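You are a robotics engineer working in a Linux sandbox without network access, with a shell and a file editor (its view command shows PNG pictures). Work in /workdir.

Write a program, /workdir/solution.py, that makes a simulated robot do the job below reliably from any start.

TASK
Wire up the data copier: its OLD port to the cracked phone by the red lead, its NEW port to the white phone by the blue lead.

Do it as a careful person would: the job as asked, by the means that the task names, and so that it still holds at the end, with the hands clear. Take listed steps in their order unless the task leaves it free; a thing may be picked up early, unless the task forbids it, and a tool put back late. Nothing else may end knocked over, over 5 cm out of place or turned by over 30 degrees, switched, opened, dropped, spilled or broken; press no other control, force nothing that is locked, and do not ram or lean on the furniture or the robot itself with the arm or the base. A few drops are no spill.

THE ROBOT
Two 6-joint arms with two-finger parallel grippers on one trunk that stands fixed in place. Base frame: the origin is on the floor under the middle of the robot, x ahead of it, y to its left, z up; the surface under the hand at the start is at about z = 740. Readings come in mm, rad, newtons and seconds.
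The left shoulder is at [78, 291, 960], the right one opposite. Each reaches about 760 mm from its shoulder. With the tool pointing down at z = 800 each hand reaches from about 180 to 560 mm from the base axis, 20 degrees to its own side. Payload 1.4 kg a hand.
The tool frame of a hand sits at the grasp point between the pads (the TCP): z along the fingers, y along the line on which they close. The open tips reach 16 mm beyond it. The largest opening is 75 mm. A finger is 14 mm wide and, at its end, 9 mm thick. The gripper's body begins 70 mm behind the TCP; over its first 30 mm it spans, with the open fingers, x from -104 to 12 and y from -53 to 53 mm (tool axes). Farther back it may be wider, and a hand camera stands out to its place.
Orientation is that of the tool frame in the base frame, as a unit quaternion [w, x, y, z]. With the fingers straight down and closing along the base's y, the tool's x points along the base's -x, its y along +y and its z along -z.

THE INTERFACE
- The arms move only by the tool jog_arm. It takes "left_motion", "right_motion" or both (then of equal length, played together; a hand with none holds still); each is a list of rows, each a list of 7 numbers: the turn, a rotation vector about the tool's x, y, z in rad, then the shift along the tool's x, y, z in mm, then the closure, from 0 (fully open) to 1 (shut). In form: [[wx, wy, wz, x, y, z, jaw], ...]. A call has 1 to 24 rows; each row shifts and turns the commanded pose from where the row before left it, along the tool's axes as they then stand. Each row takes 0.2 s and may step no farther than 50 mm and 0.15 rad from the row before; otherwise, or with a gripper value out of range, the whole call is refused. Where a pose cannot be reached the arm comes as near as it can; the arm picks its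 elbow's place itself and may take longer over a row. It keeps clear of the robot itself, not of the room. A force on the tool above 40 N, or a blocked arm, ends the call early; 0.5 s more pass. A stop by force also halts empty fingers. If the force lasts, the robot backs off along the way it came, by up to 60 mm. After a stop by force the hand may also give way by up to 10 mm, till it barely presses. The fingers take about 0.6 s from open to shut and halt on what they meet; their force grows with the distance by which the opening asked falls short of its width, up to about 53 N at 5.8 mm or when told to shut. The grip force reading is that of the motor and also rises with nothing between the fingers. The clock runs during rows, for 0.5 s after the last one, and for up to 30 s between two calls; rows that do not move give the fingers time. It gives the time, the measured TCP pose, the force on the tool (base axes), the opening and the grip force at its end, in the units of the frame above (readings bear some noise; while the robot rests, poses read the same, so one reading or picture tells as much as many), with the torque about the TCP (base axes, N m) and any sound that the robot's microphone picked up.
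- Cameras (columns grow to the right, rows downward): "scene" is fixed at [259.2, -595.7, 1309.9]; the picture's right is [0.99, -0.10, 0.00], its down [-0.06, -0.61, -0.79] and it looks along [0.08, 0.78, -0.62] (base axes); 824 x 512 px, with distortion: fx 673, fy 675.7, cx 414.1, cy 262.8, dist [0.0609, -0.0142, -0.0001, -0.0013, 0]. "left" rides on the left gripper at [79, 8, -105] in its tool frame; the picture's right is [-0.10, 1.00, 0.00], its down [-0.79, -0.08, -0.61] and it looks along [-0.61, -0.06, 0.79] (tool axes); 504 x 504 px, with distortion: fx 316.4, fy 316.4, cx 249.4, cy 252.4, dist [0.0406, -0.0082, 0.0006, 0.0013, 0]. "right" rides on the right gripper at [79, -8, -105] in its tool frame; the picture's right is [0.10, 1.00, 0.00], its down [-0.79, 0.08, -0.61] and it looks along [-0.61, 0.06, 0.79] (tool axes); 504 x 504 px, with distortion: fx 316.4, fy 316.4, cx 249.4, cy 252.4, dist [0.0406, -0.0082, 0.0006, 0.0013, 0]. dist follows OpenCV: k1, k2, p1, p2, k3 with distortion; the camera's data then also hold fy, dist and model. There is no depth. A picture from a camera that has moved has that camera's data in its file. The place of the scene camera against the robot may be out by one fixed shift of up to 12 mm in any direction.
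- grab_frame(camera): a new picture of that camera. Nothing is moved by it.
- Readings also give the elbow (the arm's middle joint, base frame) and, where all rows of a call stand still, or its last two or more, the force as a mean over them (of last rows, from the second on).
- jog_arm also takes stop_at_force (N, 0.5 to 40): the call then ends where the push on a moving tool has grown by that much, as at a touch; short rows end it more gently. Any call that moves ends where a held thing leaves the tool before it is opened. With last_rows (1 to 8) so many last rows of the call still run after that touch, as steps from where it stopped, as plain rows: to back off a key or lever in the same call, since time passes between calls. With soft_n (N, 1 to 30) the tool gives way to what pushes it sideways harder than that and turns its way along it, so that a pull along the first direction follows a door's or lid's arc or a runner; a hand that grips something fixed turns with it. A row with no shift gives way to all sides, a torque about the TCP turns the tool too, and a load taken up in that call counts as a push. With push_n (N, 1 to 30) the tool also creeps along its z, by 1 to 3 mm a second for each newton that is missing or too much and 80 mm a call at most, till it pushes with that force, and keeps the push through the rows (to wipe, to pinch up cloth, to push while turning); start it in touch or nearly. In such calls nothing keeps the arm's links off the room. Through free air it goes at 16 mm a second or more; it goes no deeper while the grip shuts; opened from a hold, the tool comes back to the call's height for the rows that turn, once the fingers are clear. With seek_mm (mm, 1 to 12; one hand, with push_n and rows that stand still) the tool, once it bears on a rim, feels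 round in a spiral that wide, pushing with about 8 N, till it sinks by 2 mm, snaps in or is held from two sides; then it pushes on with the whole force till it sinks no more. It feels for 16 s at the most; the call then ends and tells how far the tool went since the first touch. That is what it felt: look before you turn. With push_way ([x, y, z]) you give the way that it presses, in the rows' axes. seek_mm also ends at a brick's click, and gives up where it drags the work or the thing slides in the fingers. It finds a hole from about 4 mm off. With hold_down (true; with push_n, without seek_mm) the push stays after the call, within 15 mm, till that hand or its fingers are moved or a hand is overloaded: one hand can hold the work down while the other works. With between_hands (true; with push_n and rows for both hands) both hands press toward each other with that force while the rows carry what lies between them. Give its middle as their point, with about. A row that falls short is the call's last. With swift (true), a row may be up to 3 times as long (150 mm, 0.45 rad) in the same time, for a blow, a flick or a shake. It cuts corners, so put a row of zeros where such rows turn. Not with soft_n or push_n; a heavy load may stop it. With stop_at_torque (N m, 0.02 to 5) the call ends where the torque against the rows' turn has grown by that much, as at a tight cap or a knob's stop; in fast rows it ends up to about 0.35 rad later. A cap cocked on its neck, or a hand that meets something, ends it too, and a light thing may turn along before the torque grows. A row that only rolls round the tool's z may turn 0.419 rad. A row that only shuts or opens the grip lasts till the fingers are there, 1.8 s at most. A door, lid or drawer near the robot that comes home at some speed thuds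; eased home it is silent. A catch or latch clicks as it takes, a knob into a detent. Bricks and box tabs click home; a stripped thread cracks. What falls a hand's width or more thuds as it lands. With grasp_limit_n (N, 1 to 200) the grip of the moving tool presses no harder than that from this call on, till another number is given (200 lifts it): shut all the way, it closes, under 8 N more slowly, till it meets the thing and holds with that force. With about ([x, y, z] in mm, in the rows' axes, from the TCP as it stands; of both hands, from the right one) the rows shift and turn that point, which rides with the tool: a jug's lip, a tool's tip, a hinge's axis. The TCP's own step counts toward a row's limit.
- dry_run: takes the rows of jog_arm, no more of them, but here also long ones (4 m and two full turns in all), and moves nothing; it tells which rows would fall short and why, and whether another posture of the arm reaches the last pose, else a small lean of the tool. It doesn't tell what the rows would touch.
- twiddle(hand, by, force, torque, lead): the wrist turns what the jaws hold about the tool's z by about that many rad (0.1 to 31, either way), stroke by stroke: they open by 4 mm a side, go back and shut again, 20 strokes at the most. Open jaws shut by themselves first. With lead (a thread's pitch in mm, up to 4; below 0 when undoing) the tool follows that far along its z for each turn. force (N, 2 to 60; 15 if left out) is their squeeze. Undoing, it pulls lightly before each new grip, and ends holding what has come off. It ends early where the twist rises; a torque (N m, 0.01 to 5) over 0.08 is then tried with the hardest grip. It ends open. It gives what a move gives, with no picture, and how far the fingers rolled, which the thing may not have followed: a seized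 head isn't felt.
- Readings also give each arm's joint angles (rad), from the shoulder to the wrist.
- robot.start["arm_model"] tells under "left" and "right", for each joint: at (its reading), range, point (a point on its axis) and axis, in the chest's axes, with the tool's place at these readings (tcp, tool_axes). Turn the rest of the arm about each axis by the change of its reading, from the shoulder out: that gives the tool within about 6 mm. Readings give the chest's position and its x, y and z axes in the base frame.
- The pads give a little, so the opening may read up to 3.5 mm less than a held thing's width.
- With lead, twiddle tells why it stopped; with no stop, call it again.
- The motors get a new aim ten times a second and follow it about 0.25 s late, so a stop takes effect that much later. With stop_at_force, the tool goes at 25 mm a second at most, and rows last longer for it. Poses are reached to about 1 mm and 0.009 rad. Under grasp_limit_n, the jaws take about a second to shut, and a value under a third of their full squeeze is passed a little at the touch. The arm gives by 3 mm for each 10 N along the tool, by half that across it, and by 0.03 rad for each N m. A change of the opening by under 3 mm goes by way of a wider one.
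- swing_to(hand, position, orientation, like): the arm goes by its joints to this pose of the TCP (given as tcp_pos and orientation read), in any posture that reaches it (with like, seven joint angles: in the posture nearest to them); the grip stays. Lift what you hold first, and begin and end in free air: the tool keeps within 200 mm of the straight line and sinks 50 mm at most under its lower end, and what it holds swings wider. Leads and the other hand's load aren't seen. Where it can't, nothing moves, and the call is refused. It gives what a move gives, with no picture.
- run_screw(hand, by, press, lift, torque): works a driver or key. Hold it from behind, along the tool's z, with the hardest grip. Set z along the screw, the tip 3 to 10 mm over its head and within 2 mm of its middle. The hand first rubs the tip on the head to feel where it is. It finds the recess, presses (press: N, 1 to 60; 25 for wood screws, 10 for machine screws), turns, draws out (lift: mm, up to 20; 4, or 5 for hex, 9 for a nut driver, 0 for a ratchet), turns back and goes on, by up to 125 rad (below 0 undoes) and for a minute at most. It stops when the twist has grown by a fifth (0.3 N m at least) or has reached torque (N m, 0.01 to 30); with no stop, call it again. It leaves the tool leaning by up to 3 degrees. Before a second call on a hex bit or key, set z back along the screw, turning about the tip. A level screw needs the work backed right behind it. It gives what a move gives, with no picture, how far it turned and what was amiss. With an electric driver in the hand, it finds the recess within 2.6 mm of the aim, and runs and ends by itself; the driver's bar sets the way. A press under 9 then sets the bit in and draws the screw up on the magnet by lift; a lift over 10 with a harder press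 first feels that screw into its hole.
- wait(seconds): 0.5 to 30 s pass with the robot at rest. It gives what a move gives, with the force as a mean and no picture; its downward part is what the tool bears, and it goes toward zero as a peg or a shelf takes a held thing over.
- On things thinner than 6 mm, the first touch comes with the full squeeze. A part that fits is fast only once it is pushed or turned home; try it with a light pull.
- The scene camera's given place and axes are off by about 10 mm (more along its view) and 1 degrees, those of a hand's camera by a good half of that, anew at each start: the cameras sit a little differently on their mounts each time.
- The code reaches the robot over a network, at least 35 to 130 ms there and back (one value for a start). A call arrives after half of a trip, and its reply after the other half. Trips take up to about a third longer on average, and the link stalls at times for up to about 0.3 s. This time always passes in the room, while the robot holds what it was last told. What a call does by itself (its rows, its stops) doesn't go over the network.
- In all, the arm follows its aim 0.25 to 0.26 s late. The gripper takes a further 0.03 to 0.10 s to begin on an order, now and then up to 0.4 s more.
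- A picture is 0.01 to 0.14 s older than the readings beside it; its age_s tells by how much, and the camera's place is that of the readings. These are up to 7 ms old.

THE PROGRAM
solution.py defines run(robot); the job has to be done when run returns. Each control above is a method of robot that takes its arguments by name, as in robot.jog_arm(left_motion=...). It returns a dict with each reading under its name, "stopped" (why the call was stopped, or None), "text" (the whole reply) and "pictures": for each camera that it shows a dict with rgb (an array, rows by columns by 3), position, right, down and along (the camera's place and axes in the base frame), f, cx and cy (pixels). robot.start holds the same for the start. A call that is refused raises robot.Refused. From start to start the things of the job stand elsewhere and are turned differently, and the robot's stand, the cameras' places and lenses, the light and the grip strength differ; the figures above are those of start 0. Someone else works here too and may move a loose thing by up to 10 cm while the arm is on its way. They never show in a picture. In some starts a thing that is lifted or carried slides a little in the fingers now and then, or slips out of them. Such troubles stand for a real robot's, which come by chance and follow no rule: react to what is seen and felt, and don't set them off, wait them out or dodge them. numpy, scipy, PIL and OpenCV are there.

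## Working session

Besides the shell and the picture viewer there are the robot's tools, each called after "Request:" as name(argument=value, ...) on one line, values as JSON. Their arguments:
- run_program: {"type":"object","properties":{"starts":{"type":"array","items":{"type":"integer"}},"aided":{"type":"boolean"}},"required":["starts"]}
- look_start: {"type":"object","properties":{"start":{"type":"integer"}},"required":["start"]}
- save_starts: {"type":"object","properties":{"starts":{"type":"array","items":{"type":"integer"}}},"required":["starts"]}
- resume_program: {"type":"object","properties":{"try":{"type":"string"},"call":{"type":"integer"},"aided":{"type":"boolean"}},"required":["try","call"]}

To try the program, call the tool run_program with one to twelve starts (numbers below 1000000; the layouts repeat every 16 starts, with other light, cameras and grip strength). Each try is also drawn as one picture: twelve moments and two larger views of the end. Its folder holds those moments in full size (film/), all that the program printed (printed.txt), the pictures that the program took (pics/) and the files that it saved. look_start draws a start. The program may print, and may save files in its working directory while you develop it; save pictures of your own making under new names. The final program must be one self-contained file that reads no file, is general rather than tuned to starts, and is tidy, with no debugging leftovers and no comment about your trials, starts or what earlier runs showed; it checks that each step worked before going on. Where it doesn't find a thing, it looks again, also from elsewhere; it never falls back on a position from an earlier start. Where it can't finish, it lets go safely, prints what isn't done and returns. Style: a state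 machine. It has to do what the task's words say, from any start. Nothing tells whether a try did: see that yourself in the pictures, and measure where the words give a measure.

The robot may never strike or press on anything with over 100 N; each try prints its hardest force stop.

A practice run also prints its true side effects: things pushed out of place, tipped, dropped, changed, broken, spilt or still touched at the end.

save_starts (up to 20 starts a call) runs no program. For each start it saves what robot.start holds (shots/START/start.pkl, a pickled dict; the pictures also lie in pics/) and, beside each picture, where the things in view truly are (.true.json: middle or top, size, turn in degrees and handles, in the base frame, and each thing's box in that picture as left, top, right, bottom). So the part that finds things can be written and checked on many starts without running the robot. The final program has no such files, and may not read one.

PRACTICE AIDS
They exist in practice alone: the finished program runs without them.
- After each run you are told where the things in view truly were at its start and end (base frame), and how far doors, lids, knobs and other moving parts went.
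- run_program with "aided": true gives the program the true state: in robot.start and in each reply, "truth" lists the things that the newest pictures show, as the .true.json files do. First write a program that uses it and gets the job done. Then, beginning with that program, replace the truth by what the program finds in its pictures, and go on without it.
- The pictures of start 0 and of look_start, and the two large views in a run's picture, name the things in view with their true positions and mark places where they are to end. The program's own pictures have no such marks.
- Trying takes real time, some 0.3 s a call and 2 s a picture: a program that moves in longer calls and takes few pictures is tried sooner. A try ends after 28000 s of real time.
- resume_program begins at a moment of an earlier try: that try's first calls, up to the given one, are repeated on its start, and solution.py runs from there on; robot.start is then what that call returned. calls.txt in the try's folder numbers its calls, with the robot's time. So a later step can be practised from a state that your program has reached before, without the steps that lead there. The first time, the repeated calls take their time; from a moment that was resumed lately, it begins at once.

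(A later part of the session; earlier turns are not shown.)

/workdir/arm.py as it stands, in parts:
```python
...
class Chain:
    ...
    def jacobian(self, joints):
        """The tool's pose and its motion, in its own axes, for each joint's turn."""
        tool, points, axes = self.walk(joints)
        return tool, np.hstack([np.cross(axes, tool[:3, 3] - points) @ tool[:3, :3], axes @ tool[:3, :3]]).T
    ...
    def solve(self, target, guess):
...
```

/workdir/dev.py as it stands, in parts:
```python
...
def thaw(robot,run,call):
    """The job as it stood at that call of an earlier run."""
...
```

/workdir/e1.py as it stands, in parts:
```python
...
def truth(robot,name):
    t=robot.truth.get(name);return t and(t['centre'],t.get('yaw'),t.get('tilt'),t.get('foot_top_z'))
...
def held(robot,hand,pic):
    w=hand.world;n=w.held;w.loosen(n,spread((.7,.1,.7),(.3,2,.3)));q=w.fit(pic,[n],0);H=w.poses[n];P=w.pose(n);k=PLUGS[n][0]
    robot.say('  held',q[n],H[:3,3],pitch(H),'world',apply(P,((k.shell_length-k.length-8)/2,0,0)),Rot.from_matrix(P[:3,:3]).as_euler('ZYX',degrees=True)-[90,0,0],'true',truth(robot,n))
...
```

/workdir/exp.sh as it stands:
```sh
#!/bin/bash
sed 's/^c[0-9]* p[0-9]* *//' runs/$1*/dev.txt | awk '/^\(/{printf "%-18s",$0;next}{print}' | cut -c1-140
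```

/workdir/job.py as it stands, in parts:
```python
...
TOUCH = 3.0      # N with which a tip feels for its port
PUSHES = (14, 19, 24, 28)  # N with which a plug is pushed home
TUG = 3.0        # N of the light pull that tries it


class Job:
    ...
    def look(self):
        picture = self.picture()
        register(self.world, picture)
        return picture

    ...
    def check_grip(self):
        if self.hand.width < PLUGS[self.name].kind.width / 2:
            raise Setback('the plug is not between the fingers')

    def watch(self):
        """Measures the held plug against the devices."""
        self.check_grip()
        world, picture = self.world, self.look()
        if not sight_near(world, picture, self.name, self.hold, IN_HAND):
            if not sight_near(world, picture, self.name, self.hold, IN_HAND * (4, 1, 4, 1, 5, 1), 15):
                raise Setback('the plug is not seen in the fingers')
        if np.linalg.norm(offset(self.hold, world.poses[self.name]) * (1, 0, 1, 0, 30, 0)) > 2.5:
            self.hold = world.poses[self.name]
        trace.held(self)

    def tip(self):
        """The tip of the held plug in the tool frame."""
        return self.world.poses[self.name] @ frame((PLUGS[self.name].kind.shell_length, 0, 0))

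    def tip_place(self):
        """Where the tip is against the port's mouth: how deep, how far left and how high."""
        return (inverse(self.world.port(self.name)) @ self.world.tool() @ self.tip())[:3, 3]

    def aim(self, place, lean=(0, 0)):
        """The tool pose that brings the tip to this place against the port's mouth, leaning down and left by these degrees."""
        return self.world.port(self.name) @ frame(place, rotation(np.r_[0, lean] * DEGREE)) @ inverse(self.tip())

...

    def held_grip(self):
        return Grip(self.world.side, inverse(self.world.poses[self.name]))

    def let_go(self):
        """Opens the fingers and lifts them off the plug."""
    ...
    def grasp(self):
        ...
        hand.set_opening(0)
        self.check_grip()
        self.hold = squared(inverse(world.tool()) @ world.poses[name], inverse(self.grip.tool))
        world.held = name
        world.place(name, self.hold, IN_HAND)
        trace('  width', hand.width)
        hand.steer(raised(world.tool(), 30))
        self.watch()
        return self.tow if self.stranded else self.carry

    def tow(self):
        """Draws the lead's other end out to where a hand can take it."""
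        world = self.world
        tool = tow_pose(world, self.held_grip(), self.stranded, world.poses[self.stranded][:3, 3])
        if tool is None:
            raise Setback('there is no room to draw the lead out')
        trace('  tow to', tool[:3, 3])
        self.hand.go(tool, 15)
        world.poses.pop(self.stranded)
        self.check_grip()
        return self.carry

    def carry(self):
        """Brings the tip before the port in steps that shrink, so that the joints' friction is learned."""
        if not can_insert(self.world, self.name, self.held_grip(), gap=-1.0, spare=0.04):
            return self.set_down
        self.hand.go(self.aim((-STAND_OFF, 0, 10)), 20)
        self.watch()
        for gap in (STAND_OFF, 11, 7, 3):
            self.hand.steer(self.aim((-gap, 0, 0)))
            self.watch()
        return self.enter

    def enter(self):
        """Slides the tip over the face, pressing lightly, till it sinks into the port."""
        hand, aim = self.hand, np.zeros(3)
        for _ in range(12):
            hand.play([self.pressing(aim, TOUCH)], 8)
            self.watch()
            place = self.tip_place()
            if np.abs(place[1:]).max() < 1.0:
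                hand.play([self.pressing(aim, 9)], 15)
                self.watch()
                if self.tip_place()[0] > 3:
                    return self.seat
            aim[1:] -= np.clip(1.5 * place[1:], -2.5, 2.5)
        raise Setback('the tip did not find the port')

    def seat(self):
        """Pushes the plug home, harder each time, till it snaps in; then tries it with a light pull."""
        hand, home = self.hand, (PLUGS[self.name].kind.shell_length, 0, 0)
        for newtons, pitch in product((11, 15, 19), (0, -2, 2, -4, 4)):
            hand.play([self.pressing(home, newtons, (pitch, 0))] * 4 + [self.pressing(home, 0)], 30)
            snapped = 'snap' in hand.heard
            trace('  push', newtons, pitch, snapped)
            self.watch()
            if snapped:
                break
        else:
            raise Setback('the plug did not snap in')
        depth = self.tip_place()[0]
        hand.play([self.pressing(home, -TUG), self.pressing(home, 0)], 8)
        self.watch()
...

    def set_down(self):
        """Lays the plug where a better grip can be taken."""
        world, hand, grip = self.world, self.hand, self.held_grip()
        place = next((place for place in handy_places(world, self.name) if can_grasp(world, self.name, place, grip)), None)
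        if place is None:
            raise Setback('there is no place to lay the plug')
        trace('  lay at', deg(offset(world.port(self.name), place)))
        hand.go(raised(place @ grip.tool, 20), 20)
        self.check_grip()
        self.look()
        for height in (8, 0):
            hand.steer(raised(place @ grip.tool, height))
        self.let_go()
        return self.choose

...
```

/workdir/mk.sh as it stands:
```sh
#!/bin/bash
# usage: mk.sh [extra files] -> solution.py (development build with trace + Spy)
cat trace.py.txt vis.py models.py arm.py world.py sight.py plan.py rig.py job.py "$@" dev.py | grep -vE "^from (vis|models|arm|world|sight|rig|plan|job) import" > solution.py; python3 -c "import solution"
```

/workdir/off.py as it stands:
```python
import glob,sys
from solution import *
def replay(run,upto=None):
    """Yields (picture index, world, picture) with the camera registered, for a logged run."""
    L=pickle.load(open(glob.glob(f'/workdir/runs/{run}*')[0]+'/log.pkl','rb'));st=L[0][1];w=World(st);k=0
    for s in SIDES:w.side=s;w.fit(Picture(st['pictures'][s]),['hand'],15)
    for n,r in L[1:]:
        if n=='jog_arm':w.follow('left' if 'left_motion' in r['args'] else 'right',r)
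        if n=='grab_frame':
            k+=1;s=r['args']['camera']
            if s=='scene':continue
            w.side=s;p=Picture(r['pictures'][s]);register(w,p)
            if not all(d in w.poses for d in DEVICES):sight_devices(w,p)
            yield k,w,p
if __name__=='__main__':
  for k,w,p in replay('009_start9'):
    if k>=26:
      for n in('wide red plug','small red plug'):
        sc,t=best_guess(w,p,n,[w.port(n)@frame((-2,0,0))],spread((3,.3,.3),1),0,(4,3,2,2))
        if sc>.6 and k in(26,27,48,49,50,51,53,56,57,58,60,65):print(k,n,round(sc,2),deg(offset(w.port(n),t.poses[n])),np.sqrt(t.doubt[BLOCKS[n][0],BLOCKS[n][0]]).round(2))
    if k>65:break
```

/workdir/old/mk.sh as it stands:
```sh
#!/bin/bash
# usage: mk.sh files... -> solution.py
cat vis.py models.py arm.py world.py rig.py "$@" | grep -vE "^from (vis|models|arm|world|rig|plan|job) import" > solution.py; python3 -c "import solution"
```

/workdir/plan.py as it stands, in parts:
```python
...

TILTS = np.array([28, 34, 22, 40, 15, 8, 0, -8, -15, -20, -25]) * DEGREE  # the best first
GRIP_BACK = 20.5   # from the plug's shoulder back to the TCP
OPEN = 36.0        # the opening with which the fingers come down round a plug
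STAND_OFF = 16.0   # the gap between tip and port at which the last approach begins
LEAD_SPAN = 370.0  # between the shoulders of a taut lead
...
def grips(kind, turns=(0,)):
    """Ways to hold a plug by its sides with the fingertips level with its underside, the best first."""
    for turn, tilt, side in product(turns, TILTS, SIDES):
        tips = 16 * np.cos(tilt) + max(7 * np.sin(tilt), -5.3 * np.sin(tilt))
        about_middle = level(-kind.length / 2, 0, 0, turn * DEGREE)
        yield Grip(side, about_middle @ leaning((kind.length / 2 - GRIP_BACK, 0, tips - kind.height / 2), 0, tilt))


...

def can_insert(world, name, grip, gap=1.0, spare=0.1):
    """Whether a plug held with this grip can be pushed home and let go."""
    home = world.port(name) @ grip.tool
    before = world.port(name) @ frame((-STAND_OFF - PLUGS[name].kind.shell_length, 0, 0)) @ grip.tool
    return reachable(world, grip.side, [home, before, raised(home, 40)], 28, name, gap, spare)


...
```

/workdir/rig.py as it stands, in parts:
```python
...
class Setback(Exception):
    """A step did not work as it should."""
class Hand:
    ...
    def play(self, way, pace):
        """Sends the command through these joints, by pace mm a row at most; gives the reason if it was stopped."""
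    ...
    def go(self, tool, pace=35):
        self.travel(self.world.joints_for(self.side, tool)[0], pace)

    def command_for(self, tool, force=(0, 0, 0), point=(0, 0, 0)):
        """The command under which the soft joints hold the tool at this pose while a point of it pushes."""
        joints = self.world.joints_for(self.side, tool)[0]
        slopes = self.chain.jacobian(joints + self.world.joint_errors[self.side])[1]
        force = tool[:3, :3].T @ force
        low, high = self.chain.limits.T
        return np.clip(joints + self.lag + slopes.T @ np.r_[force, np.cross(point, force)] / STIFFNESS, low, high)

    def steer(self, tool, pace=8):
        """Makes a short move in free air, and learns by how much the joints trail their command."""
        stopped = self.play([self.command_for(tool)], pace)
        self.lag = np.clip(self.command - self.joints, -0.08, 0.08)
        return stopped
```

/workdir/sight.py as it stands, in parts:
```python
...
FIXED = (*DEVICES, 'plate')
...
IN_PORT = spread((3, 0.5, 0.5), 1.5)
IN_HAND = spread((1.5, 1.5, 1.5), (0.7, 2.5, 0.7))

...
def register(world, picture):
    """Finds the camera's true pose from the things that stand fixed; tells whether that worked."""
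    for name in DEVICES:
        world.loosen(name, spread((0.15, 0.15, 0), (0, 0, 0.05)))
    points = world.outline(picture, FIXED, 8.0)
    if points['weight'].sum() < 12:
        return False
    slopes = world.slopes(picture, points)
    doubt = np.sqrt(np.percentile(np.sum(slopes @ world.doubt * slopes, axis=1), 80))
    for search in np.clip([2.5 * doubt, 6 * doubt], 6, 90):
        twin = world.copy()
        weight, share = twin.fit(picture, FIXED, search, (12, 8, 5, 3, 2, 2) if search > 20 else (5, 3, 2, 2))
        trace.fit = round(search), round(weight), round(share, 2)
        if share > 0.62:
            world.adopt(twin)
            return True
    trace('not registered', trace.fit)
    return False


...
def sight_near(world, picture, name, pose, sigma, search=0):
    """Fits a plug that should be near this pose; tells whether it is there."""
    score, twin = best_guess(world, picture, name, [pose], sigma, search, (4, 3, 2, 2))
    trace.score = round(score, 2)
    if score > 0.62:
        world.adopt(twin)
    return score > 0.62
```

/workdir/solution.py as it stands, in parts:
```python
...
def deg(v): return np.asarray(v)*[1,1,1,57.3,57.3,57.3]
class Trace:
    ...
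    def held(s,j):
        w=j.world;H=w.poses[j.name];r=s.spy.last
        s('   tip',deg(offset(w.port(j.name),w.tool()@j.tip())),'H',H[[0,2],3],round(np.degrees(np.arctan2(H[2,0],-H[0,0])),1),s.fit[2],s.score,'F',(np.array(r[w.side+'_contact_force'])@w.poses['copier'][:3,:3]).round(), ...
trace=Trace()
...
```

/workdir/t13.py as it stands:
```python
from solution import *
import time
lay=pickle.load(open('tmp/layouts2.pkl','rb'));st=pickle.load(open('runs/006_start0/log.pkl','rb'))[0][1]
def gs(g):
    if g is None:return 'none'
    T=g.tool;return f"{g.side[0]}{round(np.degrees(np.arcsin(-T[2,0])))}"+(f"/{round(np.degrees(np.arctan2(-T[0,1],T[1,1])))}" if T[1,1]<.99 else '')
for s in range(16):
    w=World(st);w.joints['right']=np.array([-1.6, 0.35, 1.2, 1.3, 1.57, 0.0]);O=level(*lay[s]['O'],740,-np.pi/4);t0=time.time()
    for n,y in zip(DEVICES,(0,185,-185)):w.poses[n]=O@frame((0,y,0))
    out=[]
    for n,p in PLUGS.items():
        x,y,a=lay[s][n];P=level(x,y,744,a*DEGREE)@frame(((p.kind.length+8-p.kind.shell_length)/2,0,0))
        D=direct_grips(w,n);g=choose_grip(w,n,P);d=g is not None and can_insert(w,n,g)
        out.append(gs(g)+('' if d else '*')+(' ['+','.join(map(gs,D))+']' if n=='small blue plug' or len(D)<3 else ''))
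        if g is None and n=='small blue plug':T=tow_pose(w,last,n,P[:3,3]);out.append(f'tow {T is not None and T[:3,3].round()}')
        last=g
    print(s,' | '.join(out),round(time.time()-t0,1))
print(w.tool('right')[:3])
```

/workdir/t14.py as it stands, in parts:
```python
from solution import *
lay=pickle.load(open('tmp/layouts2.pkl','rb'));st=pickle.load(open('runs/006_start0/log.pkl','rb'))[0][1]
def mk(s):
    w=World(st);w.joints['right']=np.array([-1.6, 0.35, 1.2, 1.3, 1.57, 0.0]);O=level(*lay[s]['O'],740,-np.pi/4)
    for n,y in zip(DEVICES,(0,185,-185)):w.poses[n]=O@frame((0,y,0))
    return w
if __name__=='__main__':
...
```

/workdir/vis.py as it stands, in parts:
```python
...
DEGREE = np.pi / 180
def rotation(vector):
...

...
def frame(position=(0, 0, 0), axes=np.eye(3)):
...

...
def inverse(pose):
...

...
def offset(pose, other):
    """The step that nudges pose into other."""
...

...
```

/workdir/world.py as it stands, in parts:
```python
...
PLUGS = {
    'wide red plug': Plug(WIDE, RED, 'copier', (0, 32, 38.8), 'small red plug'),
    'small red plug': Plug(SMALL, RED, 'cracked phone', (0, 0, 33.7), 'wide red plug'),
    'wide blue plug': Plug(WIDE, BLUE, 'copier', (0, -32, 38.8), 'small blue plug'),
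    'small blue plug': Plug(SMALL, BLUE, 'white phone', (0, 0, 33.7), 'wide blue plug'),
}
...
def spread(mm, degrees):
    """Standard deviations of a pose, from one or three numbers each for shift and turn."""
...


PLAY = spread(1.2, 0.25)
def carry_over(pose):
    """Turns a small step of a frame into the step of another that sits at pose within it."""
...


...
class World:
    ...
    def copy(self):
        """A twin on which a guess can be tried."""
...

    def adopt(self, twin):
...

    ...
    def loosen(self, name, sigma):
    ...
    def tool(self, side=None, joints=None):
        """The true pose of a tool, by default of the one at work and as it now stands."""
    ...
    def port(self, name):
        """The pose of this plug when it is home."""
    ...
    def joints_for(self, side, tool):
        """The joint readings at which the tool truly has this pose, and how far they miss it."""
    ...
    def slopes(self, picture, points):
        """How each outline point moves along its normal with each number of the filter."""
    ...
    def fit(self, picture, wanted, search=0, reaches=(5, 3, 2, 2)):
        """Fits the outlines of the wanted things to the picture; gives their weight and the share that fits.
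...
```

```bash
cd /workdir && cat > t16.py <<'EOF'
from t14 import *
np.set_printoptions(precision=2)
for s,n,side,tilt in((3,'wide red plug','left',28),(0,'wide red plug','left',28),(9,'small red plug','left',34),(3,'small blue plug','left',28),(6,'small blue plug','right',-25),(2,'small blue plug','right',-8)):
    w=mk(s);k=PLUGS[n].kind;g=[g for g in grips(k) if g.side==side and abs(np.degrees(np.arcsin(-g.tool[2,0]))-tilt)<1][0]
    T=w.port(n)@g.tool;q=w.joints_for(side,T)[0];J=w.chains[side].jacobian(q)[1]
    tip=inverse(g.tool)@frame((k.shell_length,0,0));Jt=carry_over(tip)@J;Jt[:3]/=1000
    print(s,n,'tau/N',(Jt.T@[1,0,0,0,0,0]),'q',q)
    for K in([80,80,80,10,10,10],[80,80,80,12,12,12],[100,100,100,11,11,11],[80,80,100,11,11,11]):
        K=np.array(K,float);e=Jt.T@[10,0,0,0,0,0]/[80,80,80,11,11,11]
        Ji=np.linalg.inv(Jt);Kc=Ji.T@np.diag(K)@Ji;W=Ji.T@(K*e)
        rot=np.linalg.solve(Kc[3:,3:],W[3:]);print('   ',K[[1,2,3]],'clamped',W,'pivot F',W[:3]-Kc[:3,3:]@rot,'deg',rot*57.3)
    print('    rot stiffness Nm/deg',np.diag(Kc)[3:]/57.3,'compliance mm/N',np.diag(np.linalg.inv(Kc))[:3]*1000)
EOF
python3 t16.py
```

```text
3 wide red plug tau/N [-0.02 -0.18 -0.3  -0.25  0.01 -0.  ] q [0.83 1.11 0.91 0.63 1.59 0.04]
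    [80. 80. 10.] clamped [11.27 -0.06  0.63  0.02  0.6   0.01] pivot F [8.98 0.02 0.43] deg [-0.02  0.04 -0.  ]
    [80. 80. 12.] clamped [ 8.73  0.06 -0.63 -0.02 -0.6  -0.01] pivot F [11.   -0.02 -0.42] deg [ 0.02 -0.04  0.  ]
    [100. 100.  11.] clamped [16.   -0.17  1.74  0.05  1.66  0.02] pivot F [9.67 0.06 1.19] deg [-0.05  0.08 -0.  ]
    [ 80. 100.  11.] clamped [18.68 -0.41  1.17  0.1   2.26  0.04] pivot F [10.1  -0.01  0.33] deg [ 0.    0.11 -0.  ]
    rot stiffness Nm/deg [ 0.41 19.87  0.27] compliance mm/N [6.79 8.01 6.54]
0 wide red plug tau/N [ 0.03 -0.18 -0.35 -0.25 -0.01 -0.  ] q [ 0.73  0.88  1.35  0.42  1.54 -0.05]
    [80. 80. 10.] clamped [10.76  0.05  0.63 -0.01  0.48 -0.01] pivot F [ 9.   -0.02  0.48] deg [0.02 0.07 0.  ]
    [80. 80. 12.] clamped [ 9.24 -0.05 -0.63  0.01 -0.48  0.01] pivot F [10.98  0.02 -0.47] deg [-0.02 -0.07 -0.  ]
    [100. 100.  11.] clamped [14.59  0.13  1.73 -0.04  1.31 -0.02] pivot F [ 9.7  -0.06  1.33] deg [0.06 0.16 0.  ]
    [ 80. 100.  11.] clamped [16.32  0.38  0.95 -0.09  1.65 -0.04] pivot F [10.2   0.01  0.35] deg [-0.01  0.21  0.  ]
    rot stiffness Nm/deg [0.43 8.01 0.28] compliance mm/N [7.11 7.3  5.74]
9 small red plug tau/N [ 0.18 -0.18 -0.27 -0.23 -0.05 -0.  ] q [ 0.45  1.18  0.83  0.57  1.39 -0.28]
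    [80. 80. 10.] clamped [11.26  0.48  0.56 -0.12  0.59 -0.07] pivot F [ 9.02 -0.15  0.37] deg [0.16 0.09 0.02]
    [80. 80. 12.] clamped [ 8.74 -0.48 -0.56  0.12 -0.59  0.07] pivot F [10.96  0.16 -0.37] deg [-0.14 -0.08 -0.02]
    [100. 100.  11.] clamped [15.97  1.32  1.54 -0.33  1.61 -0.18] pivot F [ 9.78 -0.4   1.03] deg [0.37 0.2  0.06]
    [ 80. 100.  11.] clamped [18.47  3.09  0.96 -0.68  2.16 -0.36] pivot F [10.07  0.03  0.28] deg [-0.02  0.1   0.01]
    rot stiffness Nm/deg [ 2.52 21.69  0.89] compliance mm/N [6.34 8.48 7.39]
3 small blue plug tau/N [-0.23 -0.18 -0.22 -0.23  0.07 -0.  ] q [1.21 1.38 0.4  0.9  1.76 0.38]
    [80. 80. 10.] clamped [14.54 -2.17  0.91  0.53  1.45  0.22] pivot F [9.08 0.19 0.35] deg [-0.2   0.09 -0.01]
    [80. 80. 12.] clamped [ 5.46  2.17 -0.91 -0.53 -1.45 -0.22] pivot F [10.91 -0.2  -0.35] deg [ 0.18 -0.09  0.01]
    [100. 100.  11.] clamped [25.   -5.97  2.51  1.46  3.98  0.61] pivot F [9.93 0.5  0.96] deg [-0.48  0.22 -0.02]
    [ 80. 100.  11.] clamped [ 34.18 -11.43   2.72   2.68   6.33   1.1 ] pivot F [10.01 -0.02  0.28] deg [-0.01  0.03 -0.01]
    rot stiffness Nm/deg [ 50.7  278.6    8.79] compliance mm/N [6.6  8.32 6.65]
6 small blue plug tau/N [-0.08 -0.18 -0.39 -0.2   0.04 -0.  ] q [-0.48  0.53  2.2   0.83  1.44  0.28]
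    [80. 80. 10.] clamped [10.39  0.09  0.68 -0.03  0.2   0.02] pivot F [ 9.65 -0.01  0.91] deg [-0.    0.08 -0.03]
    [80. 80. 12.] clamped [ 9.61 -0.09 -0.68  0.03 -0.2  -0.02] pivot F [10.35  0.01 -0.89] deg [ 0.   -0.08  0.03]
    [100. 100.  11.] clamped [13.57  0.26  1.87 -0.08  0.54  0.04] pivot F [11.52 -0.04  2.51] deg [-0.01  0.18 -0.07]
    [ 80. 100.  11.] clamped [14.4   1.26  0.43 -0.26  0.89  0.14] pivot F [10.95  0.12  1.23] deg [-0.14  0.29  0.07]
    rot stiffness Nm/deg [0.75 2.74 0.26] compliance mm/N [5.91 3.3  1.52]
2 small blue plug tau/N [-0.18 -0.13 -0.3  -0.17  0.12 -0.  ] q [0.04 0.29 2.39 0.55 1.47 0.82]
    [80. 80. 10.] clamped [10.16  0.14  0.69 -0.06  0.19  0.01] pivot F [ 9.38 -0.04  0.85] deg [ 0.01  0.12 -0.09]
    [80. 80. 12.] clamped [ 9.84 -0.14 -0.69  0.06 -0.19 -0.01] pivot F [10.6   0.05 -0.84] deg [-0.01 -0.12  0.09]
    [100. 100.  11.] clamped [12.93  0.38  1.89 -0.18  0.54  0.03] pivot F [10.77 -0.11  2.37] deg [ 0.03  0.28 -0.2 ]
    [ 80. 100.  11.] clamped [12.24  2.27  0.79 -0.56  0.51  0.11] pivot F [10.35  0.18  1.05] deg [-0.2   0.14  0.05]
    rot stiffness Nm/deg [1.94 2.02 0.23] compliance mm/N [5.45 5.72 0.86]
```

```bash
cd /workdir && cat > x1.py <<'EOF'
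def run(robot):
    self,_=thaw(robot,'010',19)
    hand=self.hand;w=self.world;R=w.port(self.name)[:3,:3]
    def cmd(x,F,v=np.zeros(6)): return hand.command_for(w.port(self.name)@frame((x,0,0),rotation(v[3:]*DEGREE))@inverse(self.tip()),R@(np.array([F,0,0])+v[:3]),self.tip()[:3,3])
    say=trace.held;trace.held=lambda j:None
    def st():
        return deg(offset(w.port(self.name),w.tool()@self.tip()))
    self.carry()
    for kind,v in dict(none=[0,0,0,0,0,0],yaw=[0,0,0,0,0,3],pitch=[0,0,0,0,3,0],roll=[0,0,0,3,0,0],fy=[0,4,0,0,0,0],fz=[0,0,4,0,0,0],fx=[6,0,0,0,0,0]).items():
        v=np.array(v,float)
        try:self.enter()
        except Setback:trace('no entry');break
        trace(kind,'in',st())
        for F in(12,12,16):
            x=self.tip_place()[0]+1
            hand.play([cmd(x,F,a*v) for a in(0,1,1,-1,-1,1,1,-1,-1,0)]+[cmd(x,2)],45);h=hand.heard;self.watch()
            trace('   ',F,st(),h)
        for F in(-8,-12,-16,-22):
            hand.play([cmd(5,F),cmd(5,F),cmd(5,F),cmd(-9,0)],45);self.watch();trace('   pull',F,st(),hand.heard)
            if self.tip_place()[0]<1:break
        for gap in (9,6,3):
            hand.steer(self.aim((-gap,0,0)));self.watch()
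EOF
./mk.sh x1.py
```

```text
(no output)
```

Request:
resume_program(try="runs/010_start3", call=19)

```text
start 3: the program crashed; ended at 172 s after 86 calls; force stops 0; side effects: wc red lead a is still touched; picture: runs/013_start3/film.png
truly, at the start (base frame, mm): red data lead middle [463.0, 50.0, 742.0]; wide red plug middle [459.0, -65.0, 744.0], turned -130.0 degrees; small red plug middle [575.0, 37.0, 744.0], turned -148.0 degrees; blue data lead middle [221.0, -202.0, 742.0]; wide blue plug middle [336.0, -191.0, 744.0], turned -136.0 degrees; small blue plug middle [240.0, -313.0, 744.0], turned -118.0 degrees; mailer left inner wall middle [164.0, -338.0, 741.0], turned to 0.0 degrees (shut 90.0, open 0.0); mailer left wall top middle [139.0, -363.0, 741.0], turned to 0.0 degrees (shut 90.0, open 0.0); mailer left outer wall middle [114.0, -388.0, 741.0], turned to -0.0 degrees (shut 90.0, open 0.0); mailer left back ear middle [168.0, -458.0, 741.0], turned to 0.0 degrees (shut 90.0, open 0.0); mailer left lid wing middle [224.0, -527.0, 741.0], turned to 0.0 degrees (shut 90.0, open 0.0)
truly, at the end (base frame, mm): red data lead middle [454.0, 4.0, 756.0]; wide red plug middle [456.0, -129.0, 780.0], turned -135.0 degrees; small red plug middle [572.0, 32.0, 744.0], turned -128.0 degrees; blue data lead middle [221.0, -202.0, 742.0]; wide blue plug middle [336.0, -191.0, 744.0], turned -136.0 degrees; small blue plug middle [240.0, -313.0, 744.0], turned -118.0 degrees; mailer right lid wing middle [67.0, -684.0, 741.0], turned to 0.0 degrees (shut 90.0, open 0.0); mailer right back ear middle [-2.0, -628.0, 741.0], turned to 0.0 degrees (shut 90.0, open 0.0); mailer lid middle [146.0, -606.0, 741.0], turned to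 -0.0 degrees (shut 90.0, open 0.0); mailer back wall middle [84.0, -544.0, 741.0], turned to -0.0 degrees (shut 90.0, open 0.0); mailer tuck flap middle [205.0, -665.0, 741.0], turned to -0.0 degrees (shut 90.0, open 0.0); mailer leaflet middle [278.0, -809.0, 873.0], turned -135.0 degrees; mailer right outer wall middle [-72.0, -573.0, 741.0], turned to -0.0 degrees (shut 90.0, open 0.0); mailer right wall top middle [-97.0, -599.0, 741.0], turned to 0.0 degrees (shut 90.0, open 0.0); mailer middle [21.0, -481.0, 741.0], turned -135.0 degrees; mailer right inner wall middle [-122.0, -624.0, 741.0], turned to 0.0 degrees (shut 90.0, open 0.0)
truly, parts that move: mailer left inner wall turns from 90 (shut) to 0 (open) degrees: 0 at the start, 0 to 0 on the way, 0 at the end; mailer left wall top turns from 90 (shut) to 0 (open) degrees: 0 at the start, 0 to 0 on the way, 0 at the end; mailer left outer wall turns from 90 (shut) to 0 (open) degrees: -0 at the start, -0 to -0 on the way, -0 at the end; mailer left back ear turns from 90 (shut) to 0 (open) degrees: 0 at the start, 0 to 0 on the way, 0 at the end; mailer left lid wing turns from 90 (shut) to 0 (open) degrees: 0 at the start, 0 to 0 on the way, 0 at the end; mailer right lid wing turns from 90 (shut) to 0 (open) degrees: 0 at the start, 0 to 0 on the way, 0 at the end; mailer right back ear turns from 90 (shut) to 0 (open) degrees: 0 at the start, 0 to 0 on the way, 0 at the end; mailer lid turns from 90 (shut) to 0 (open) degrees: -0 at the start, -0 to -0 on the way, -0 at the end
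Traceback (most recent call last):
  File "solution.py", line 1311, in run
    try: plain_run(trace.spy)
         ~~~~~~~~~^^^^^^^^^^^
  File "solution.py", line 1277, in run
    hand.play([cmd(x,F,a*v) for a in(0,1,1,-1,-1,1,1,-1,-1,0)]+[cmd(x,2)],45);h=hand.heard;self.watch()
                                                                                           ~~~~~~~~~~^^
  File "solution.py", line 1054, in watch
    raise Setback('the plug is not seen in the fingers')
<run_path>.Setback: the plug is not seen in the fingers
```

```bash
cd /workdir; sed 's/^c[0-9]* p[0-9]* *//' runs/013*/dev.txt | cut -c1-100
```

```text
travel left (1, np.float64(4.0)) err [-1.1  0.6 -1.9 -0.1 -0.3 -0.1]
none in [ 5.3 -0.4  0.4  0.1 -2.  -0.1]
12 [ 8.4 -0.5  0.4  0.1 -0.5 -0. ] 
12 [ 8.2 -0.4  0.3  0.1  0.4 -0.1] 
16 [ 8.4 -0.5  0.4  0.  -0.1 -0.1] 
pull -8 [ 8.2 -0.5  0.5 -0.1 -3.3 -0.1] 
pull -12 [-11.8  -1.5  -8.4  -0.2   0.8  -0.4] 
!! row 4 (left hand): the arm was blocked;  
yaw in [ 5.3 -0.1  0.4 -0.4 -1.  -0.2]
12 [ 8.5 -0.2  0.4  0.2 -0.6 -0.6] 
12 [ 8.5 -0.1  0.4  0.1 -0.2 -0.3] 
!!  snap
16 [ 8.7 -0.1  0.4  0.3  0.2 -0.7] snap
pull -8 [ 8.7 -0.1  0.6 -0.1 -2.8  0.1] 
!!  pop
pull -12 [-9.6 -0.5 -2.7 -0.2  0.9  0.1] pop
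pitch in [ 5.2 -0.1  0.7  0.2 -1.1  0.4]
!!  snap
12 [ 9.9 -0.2  0.6  0.2 -0.3 -0.2] snap
12 [ 9.9 -0.2  0.6 -0.1  0.3  0. ] 
16 [10.  -0.1  0.5 -0.   1.2  0. ] 
pull -8 [ 9.4 -0.1  1.1 -0.3 -4.5  0.4] 
!!  pop
pull -12 [-10.5   1.5  -5.5   0.1   0.1   0.2] pop
roll in [ 5.4 -0.3  0.4 -0.2 -1.4 -0.2]
!!  snap
END t 171.6 cpu 46.51
```

```bash
cd /workdir
python3 - <<'EOF'
s=open('sight.py').read()
old=s[s.index("    slopes = world.slopes(picture, points)\n    doubt"):s.index("    trace('not registered'")]
new='''    slopes = world.slopes(picture, points)
    for surprise in (0, 4, 10):
        twin = world.copy()
        twin.loosen((world.side, 'play'), surprise * PLAY)
        doubt = np.sqrt(np.percentile(np.sum(slopes @ twin.doubt * slopes, axis=1), 80))
        search = np.clip(2.5 * doubt, 6, 90)
        weight, share = twin.fit(picture, FIXED, search, (12, 8, 5, 3, 2, 2) if search > 20 else (5, 3, 2, 2))
        trace.fit = round(search), round(weight), round(share, 2)
        if share > 0.62:
            world.adopt(twin)
            return True
'''
s=s.replace(old,new)
s=s.replace("IN_HAND = spread((1.5, 1.5, 1.5), (0.7, 2.5, 0.7))","IN_HAND = spread(1.5, 0.5)\nSLID = spread((6, 1.5, 6), (0.7, 12, 0.7))")
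open('sight.py','w').write(s)

s=open('plan.py').read()
s=s.replace("-15, -20, -25])","-15, -20, -24])").replace("STAND_OFF = 16.0 ","STAND_OFF = 10.0 ")
s=s.replace("def can_insert(world, name, grip, gap=1.0, spare=0.1):","def can_insert(world, name, grip, gap=0.5, spare=0.1):")
open('plan.py','w').write(s)

s=open('job.py').read()
s=s.replace('''PUSHES = (14, 19, 24, 28)  # N with which a plug is pushed home
TUG = 3.0        # N of the light pull that tries it
''','''TUG = 3.0        # N of the light pull that tries a plug
ROLL, PITCH, YAW = 3 * DEGREE * np.eye(3)
PUSHES = ((12, PITCH), (14, YAW), (14, ROLL), (16, PITCH), (18, YAW), (18, ROLL), (20, PITCH), (23, YAW), (23, PITCH))
''')
a=s.index("    def watch(self):");b=s.index("    def tip(self):")
s=s[:a]+'''    def watch(self):
        """Measures the held plug against the devices; gives the place of its tip."""
        self.check_grip()
        world, picture = self.world, self.look()
        if not sight_near(world, picture, self.name, self.hold, IN_HAND):
            if not sight_near(world, picture, self.name, self.hold, SLID, 15):
                raise Setback('the plug is not seen in the fingers')
        if np.linalg.norm(offset(self.hold, world.poses[self.name]) * (1, 0, 1, 0, 30, 0)) > 2.5:
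            trace('  slid', deg(offset(self.hold, world.poses[self.name])))
            self.hold = world.poses[self.name]
        trace.held(self)
        return self.tip_place()

'''+s[b:]
a=s.index("    def aim(self");b=s.index("    def held_grip")
s=s[:a]+'''    def aim(self, place, lean=(0, 0, 0)):
        """The tool pose that brings the tip to this place against the port's mouth, turned by lean."""
        return self.world.port(self.name) @ frame(place, rotation(lean)) @ inverse(self.tip())

    def pressing(self, place, newtons, lean=(0, 0, 0)):
        """The command under which the tip, at this place, pushes along the port."""
        return self.hand.command_for(self.aim(place, lean), newtons * self.world.port(self.name)[:3, 0], self.tip()[:3, 3])

    def rock(self, place, newtons, lean):
        """Pushes while rocking the plug to and fro about its tip, then eases off; tells whether it snapped in."""
        way = [self.pressing(place, newtons, way * lean) for way in (0, 1, 1, -1, -1, 1, 1, -1, -1, 0)]
        self.hand.play(way + [self.pressing(place, TOUCH)], 45)
        trace('  rock', newtons, lean.argmax(), place)
        return 'snap' in self.hand.heard

'''+s[b:]
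a=s.index("    def carry(self):");b=s.index("    def set_down(self):")
s=s[:a]+'''    def carry(self):
        """Brings the tip before the port in steps that shrink, so that the joints' friction is learned."""
        if not can_insert(self.world, self.name, self.held_grip(), gap=-2.0, spare=0.04):
            return self.set_down
        self.hand.go(self.aim((-STAND_OFF, 0, 18)), 20)
        self.watch()
        for place in ((-STAND_OFF, 0, 5), (-STAND_OFF + 1, 0, 0), (-6, 0, 0), (-3, 0, 0)):
            self.hand.steer(self.aim(place))
            self.watch()
        return self.enter

    def enter(self):
        """Slides the tip over the face, pressing lightly, till it sinks into the port."""
        aim = np.zeros(3)
        for turn in range(16):
            self.hand.play([self.pressing(aim, TOUCH)], 8)
            place = self.watch()
            if np.abs(place[1:]).max() < 1.4:
                self.rock(aim, 7, (PITCH, YAW)[turn % 2])
                place = self.watch()
                if place[0] > 3.5:
                    return self.seat
            if np.abs(place[1:]).max() > 5:
                break
            aim[1:] -= np.clip(2 * place[1:], -3, 3)
        raise Setback('the tip did not find the port')

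    def seat(self):
        """Rocks the plug home, pushing harder each time, till it has snapped in and sinks no more."""
        place, snapped = self.tip_place(), False
        for newtons, lean in PUSHES:
            before, snapped = snapped, self.rock((place[0] + 1, 0, 0), newtons, lean) or snapped
            place = self.watch()
            if place[0] < 3 or np.abs(place[1:]).max() > 2:
                raise Setback('the tip has left the port')
            if before:
                return self.release
        raise Setback('the plug did not snap in')

    def release(self):
        """Tries the plug with a light pull and lets go of it."""
        depth = self.tip_place()[0]
        self.hand.play([self.pressing((depth, 0, 0), newtons) for newtons in (-TUG, -TUG, 0)], 15)
        if 'pop' in self.hand.heard or self.watch()[0] < depth - 2:
            raise Setback('the plug came out again')
        self.let_go()
        self.world.poses[self.name] = self.world.port(self.name)
        self.world.seated.add(self.name)
        return self.choose

'''+s[b:]
s=s.replace("        return self.tow if self.stranded else self.carry","        return self.tow if self.stranded else self.carry")
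s=s.replace('''        if tool is None:
            raise Setback('there is no room to draw the lead out')
''','''        if tool is None:
            return self.set_down
''')
open('job.py','w').write(s)
s=open('trace.py.txt').read()
s=s.replace(",((np.array(r[w.side+'_ft_torque'])-np.cross(w.tool()[:3,:3]@j.tip()[:3,3]/1000,r[w.side+'_contact_force']))@w.poses['copier'][:3,:3]*10).round()[1:])",",(s.truth(j.name) or [''])[-1])")
open('trace.py.txt','w').write(s)
EOF
./mk.sh; python3 t13.py | cut -c1-170
```

```text
0 l28 | l28 | l28 | none* [l28,r28,l34,r34,l22,r22,r15,r8,r0,r-8,r-15,r-20,r-24] | tow [499. 176. 827.] 2.6
1 l28 | l40/45* | l28 | r8 [r28,r34,r22,r15,r8,r0,r-8,r-15,r-20,r-24] 7.6
2 l28 | l28 | l28 | none* [r0,r-8,r-15,r-20,r-24] | tow [506. 195. 827.] 2.1
3 l28 | l28 | l28 | r28/-45* [r28,r34,r22,r15,r8,r0,r-8,r-15,r-20,r-24] 4.1
4 l28 | l28 | r22/180* | none* [r0,r-8,r-15,r-20,r-24] | tow False 4.6
5 l28 | l28 | l28 | none* [r0,r-8,r-15,r-20,r-24] | tow [492. 143. 827.] 2.2
6 l28 | l28 | r28 | none* [r-24] | tow [495.  -1. 827.] 2.2
7 r28 | l40/25* [l40] | r28 | r-8 [r28,r34,r22,r40,r15,r8,r0,r-8,r-15,r-20,r-24] 4.7
8 l28 | l28 | r-15/-25* | none* [r-24] | tow False 5.6
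9 l28 | l34 [l34,l40] | l28 | r28 [r28,l34,r34,r22,l40,r40,r15,r8,r0,r-8,r-15,r-20,r-24] 3.8
10 l28 | l28/25 | l28 | r-20 [l28,r28,l34,r34,l22,r22,l40,r40,r15,r8,r0,r-8,r-15,r-20,r-24] 6.7
11 l28 | l28 | l28 | r-15 [l28,r28,l34,r34,l22,r22,l40,r40,r15,r8,r0,r-8,r-15,r-20,r-24] 3.4
12 l28 | l28 | l22 | r8 [l28,r28,l34,r34,l22,r22,r15,r8,r0,r-8,r-15,r-20,r-24] 2.3
13 l28 | l28 | l28 | r-15 [r0,r-8,r-15,r-20,r-24] 2.3
14 l28 | l28 | l28 | r0 [l28,r28,l34,r34,l22,r22,l40,r40,r15,r8,r0,r-8,r-15,r-20,r-24] 2.8
15 l28 | l28 | l28 | r0/-45* [r0,r-8,r-15,r-20,r-24] 4.7
[[   0.     1.    -0.    49.9]
 [   1.    -0.    -0.3 -681.3]
 [  -0.3    0.    -1.  1029.7]]
```

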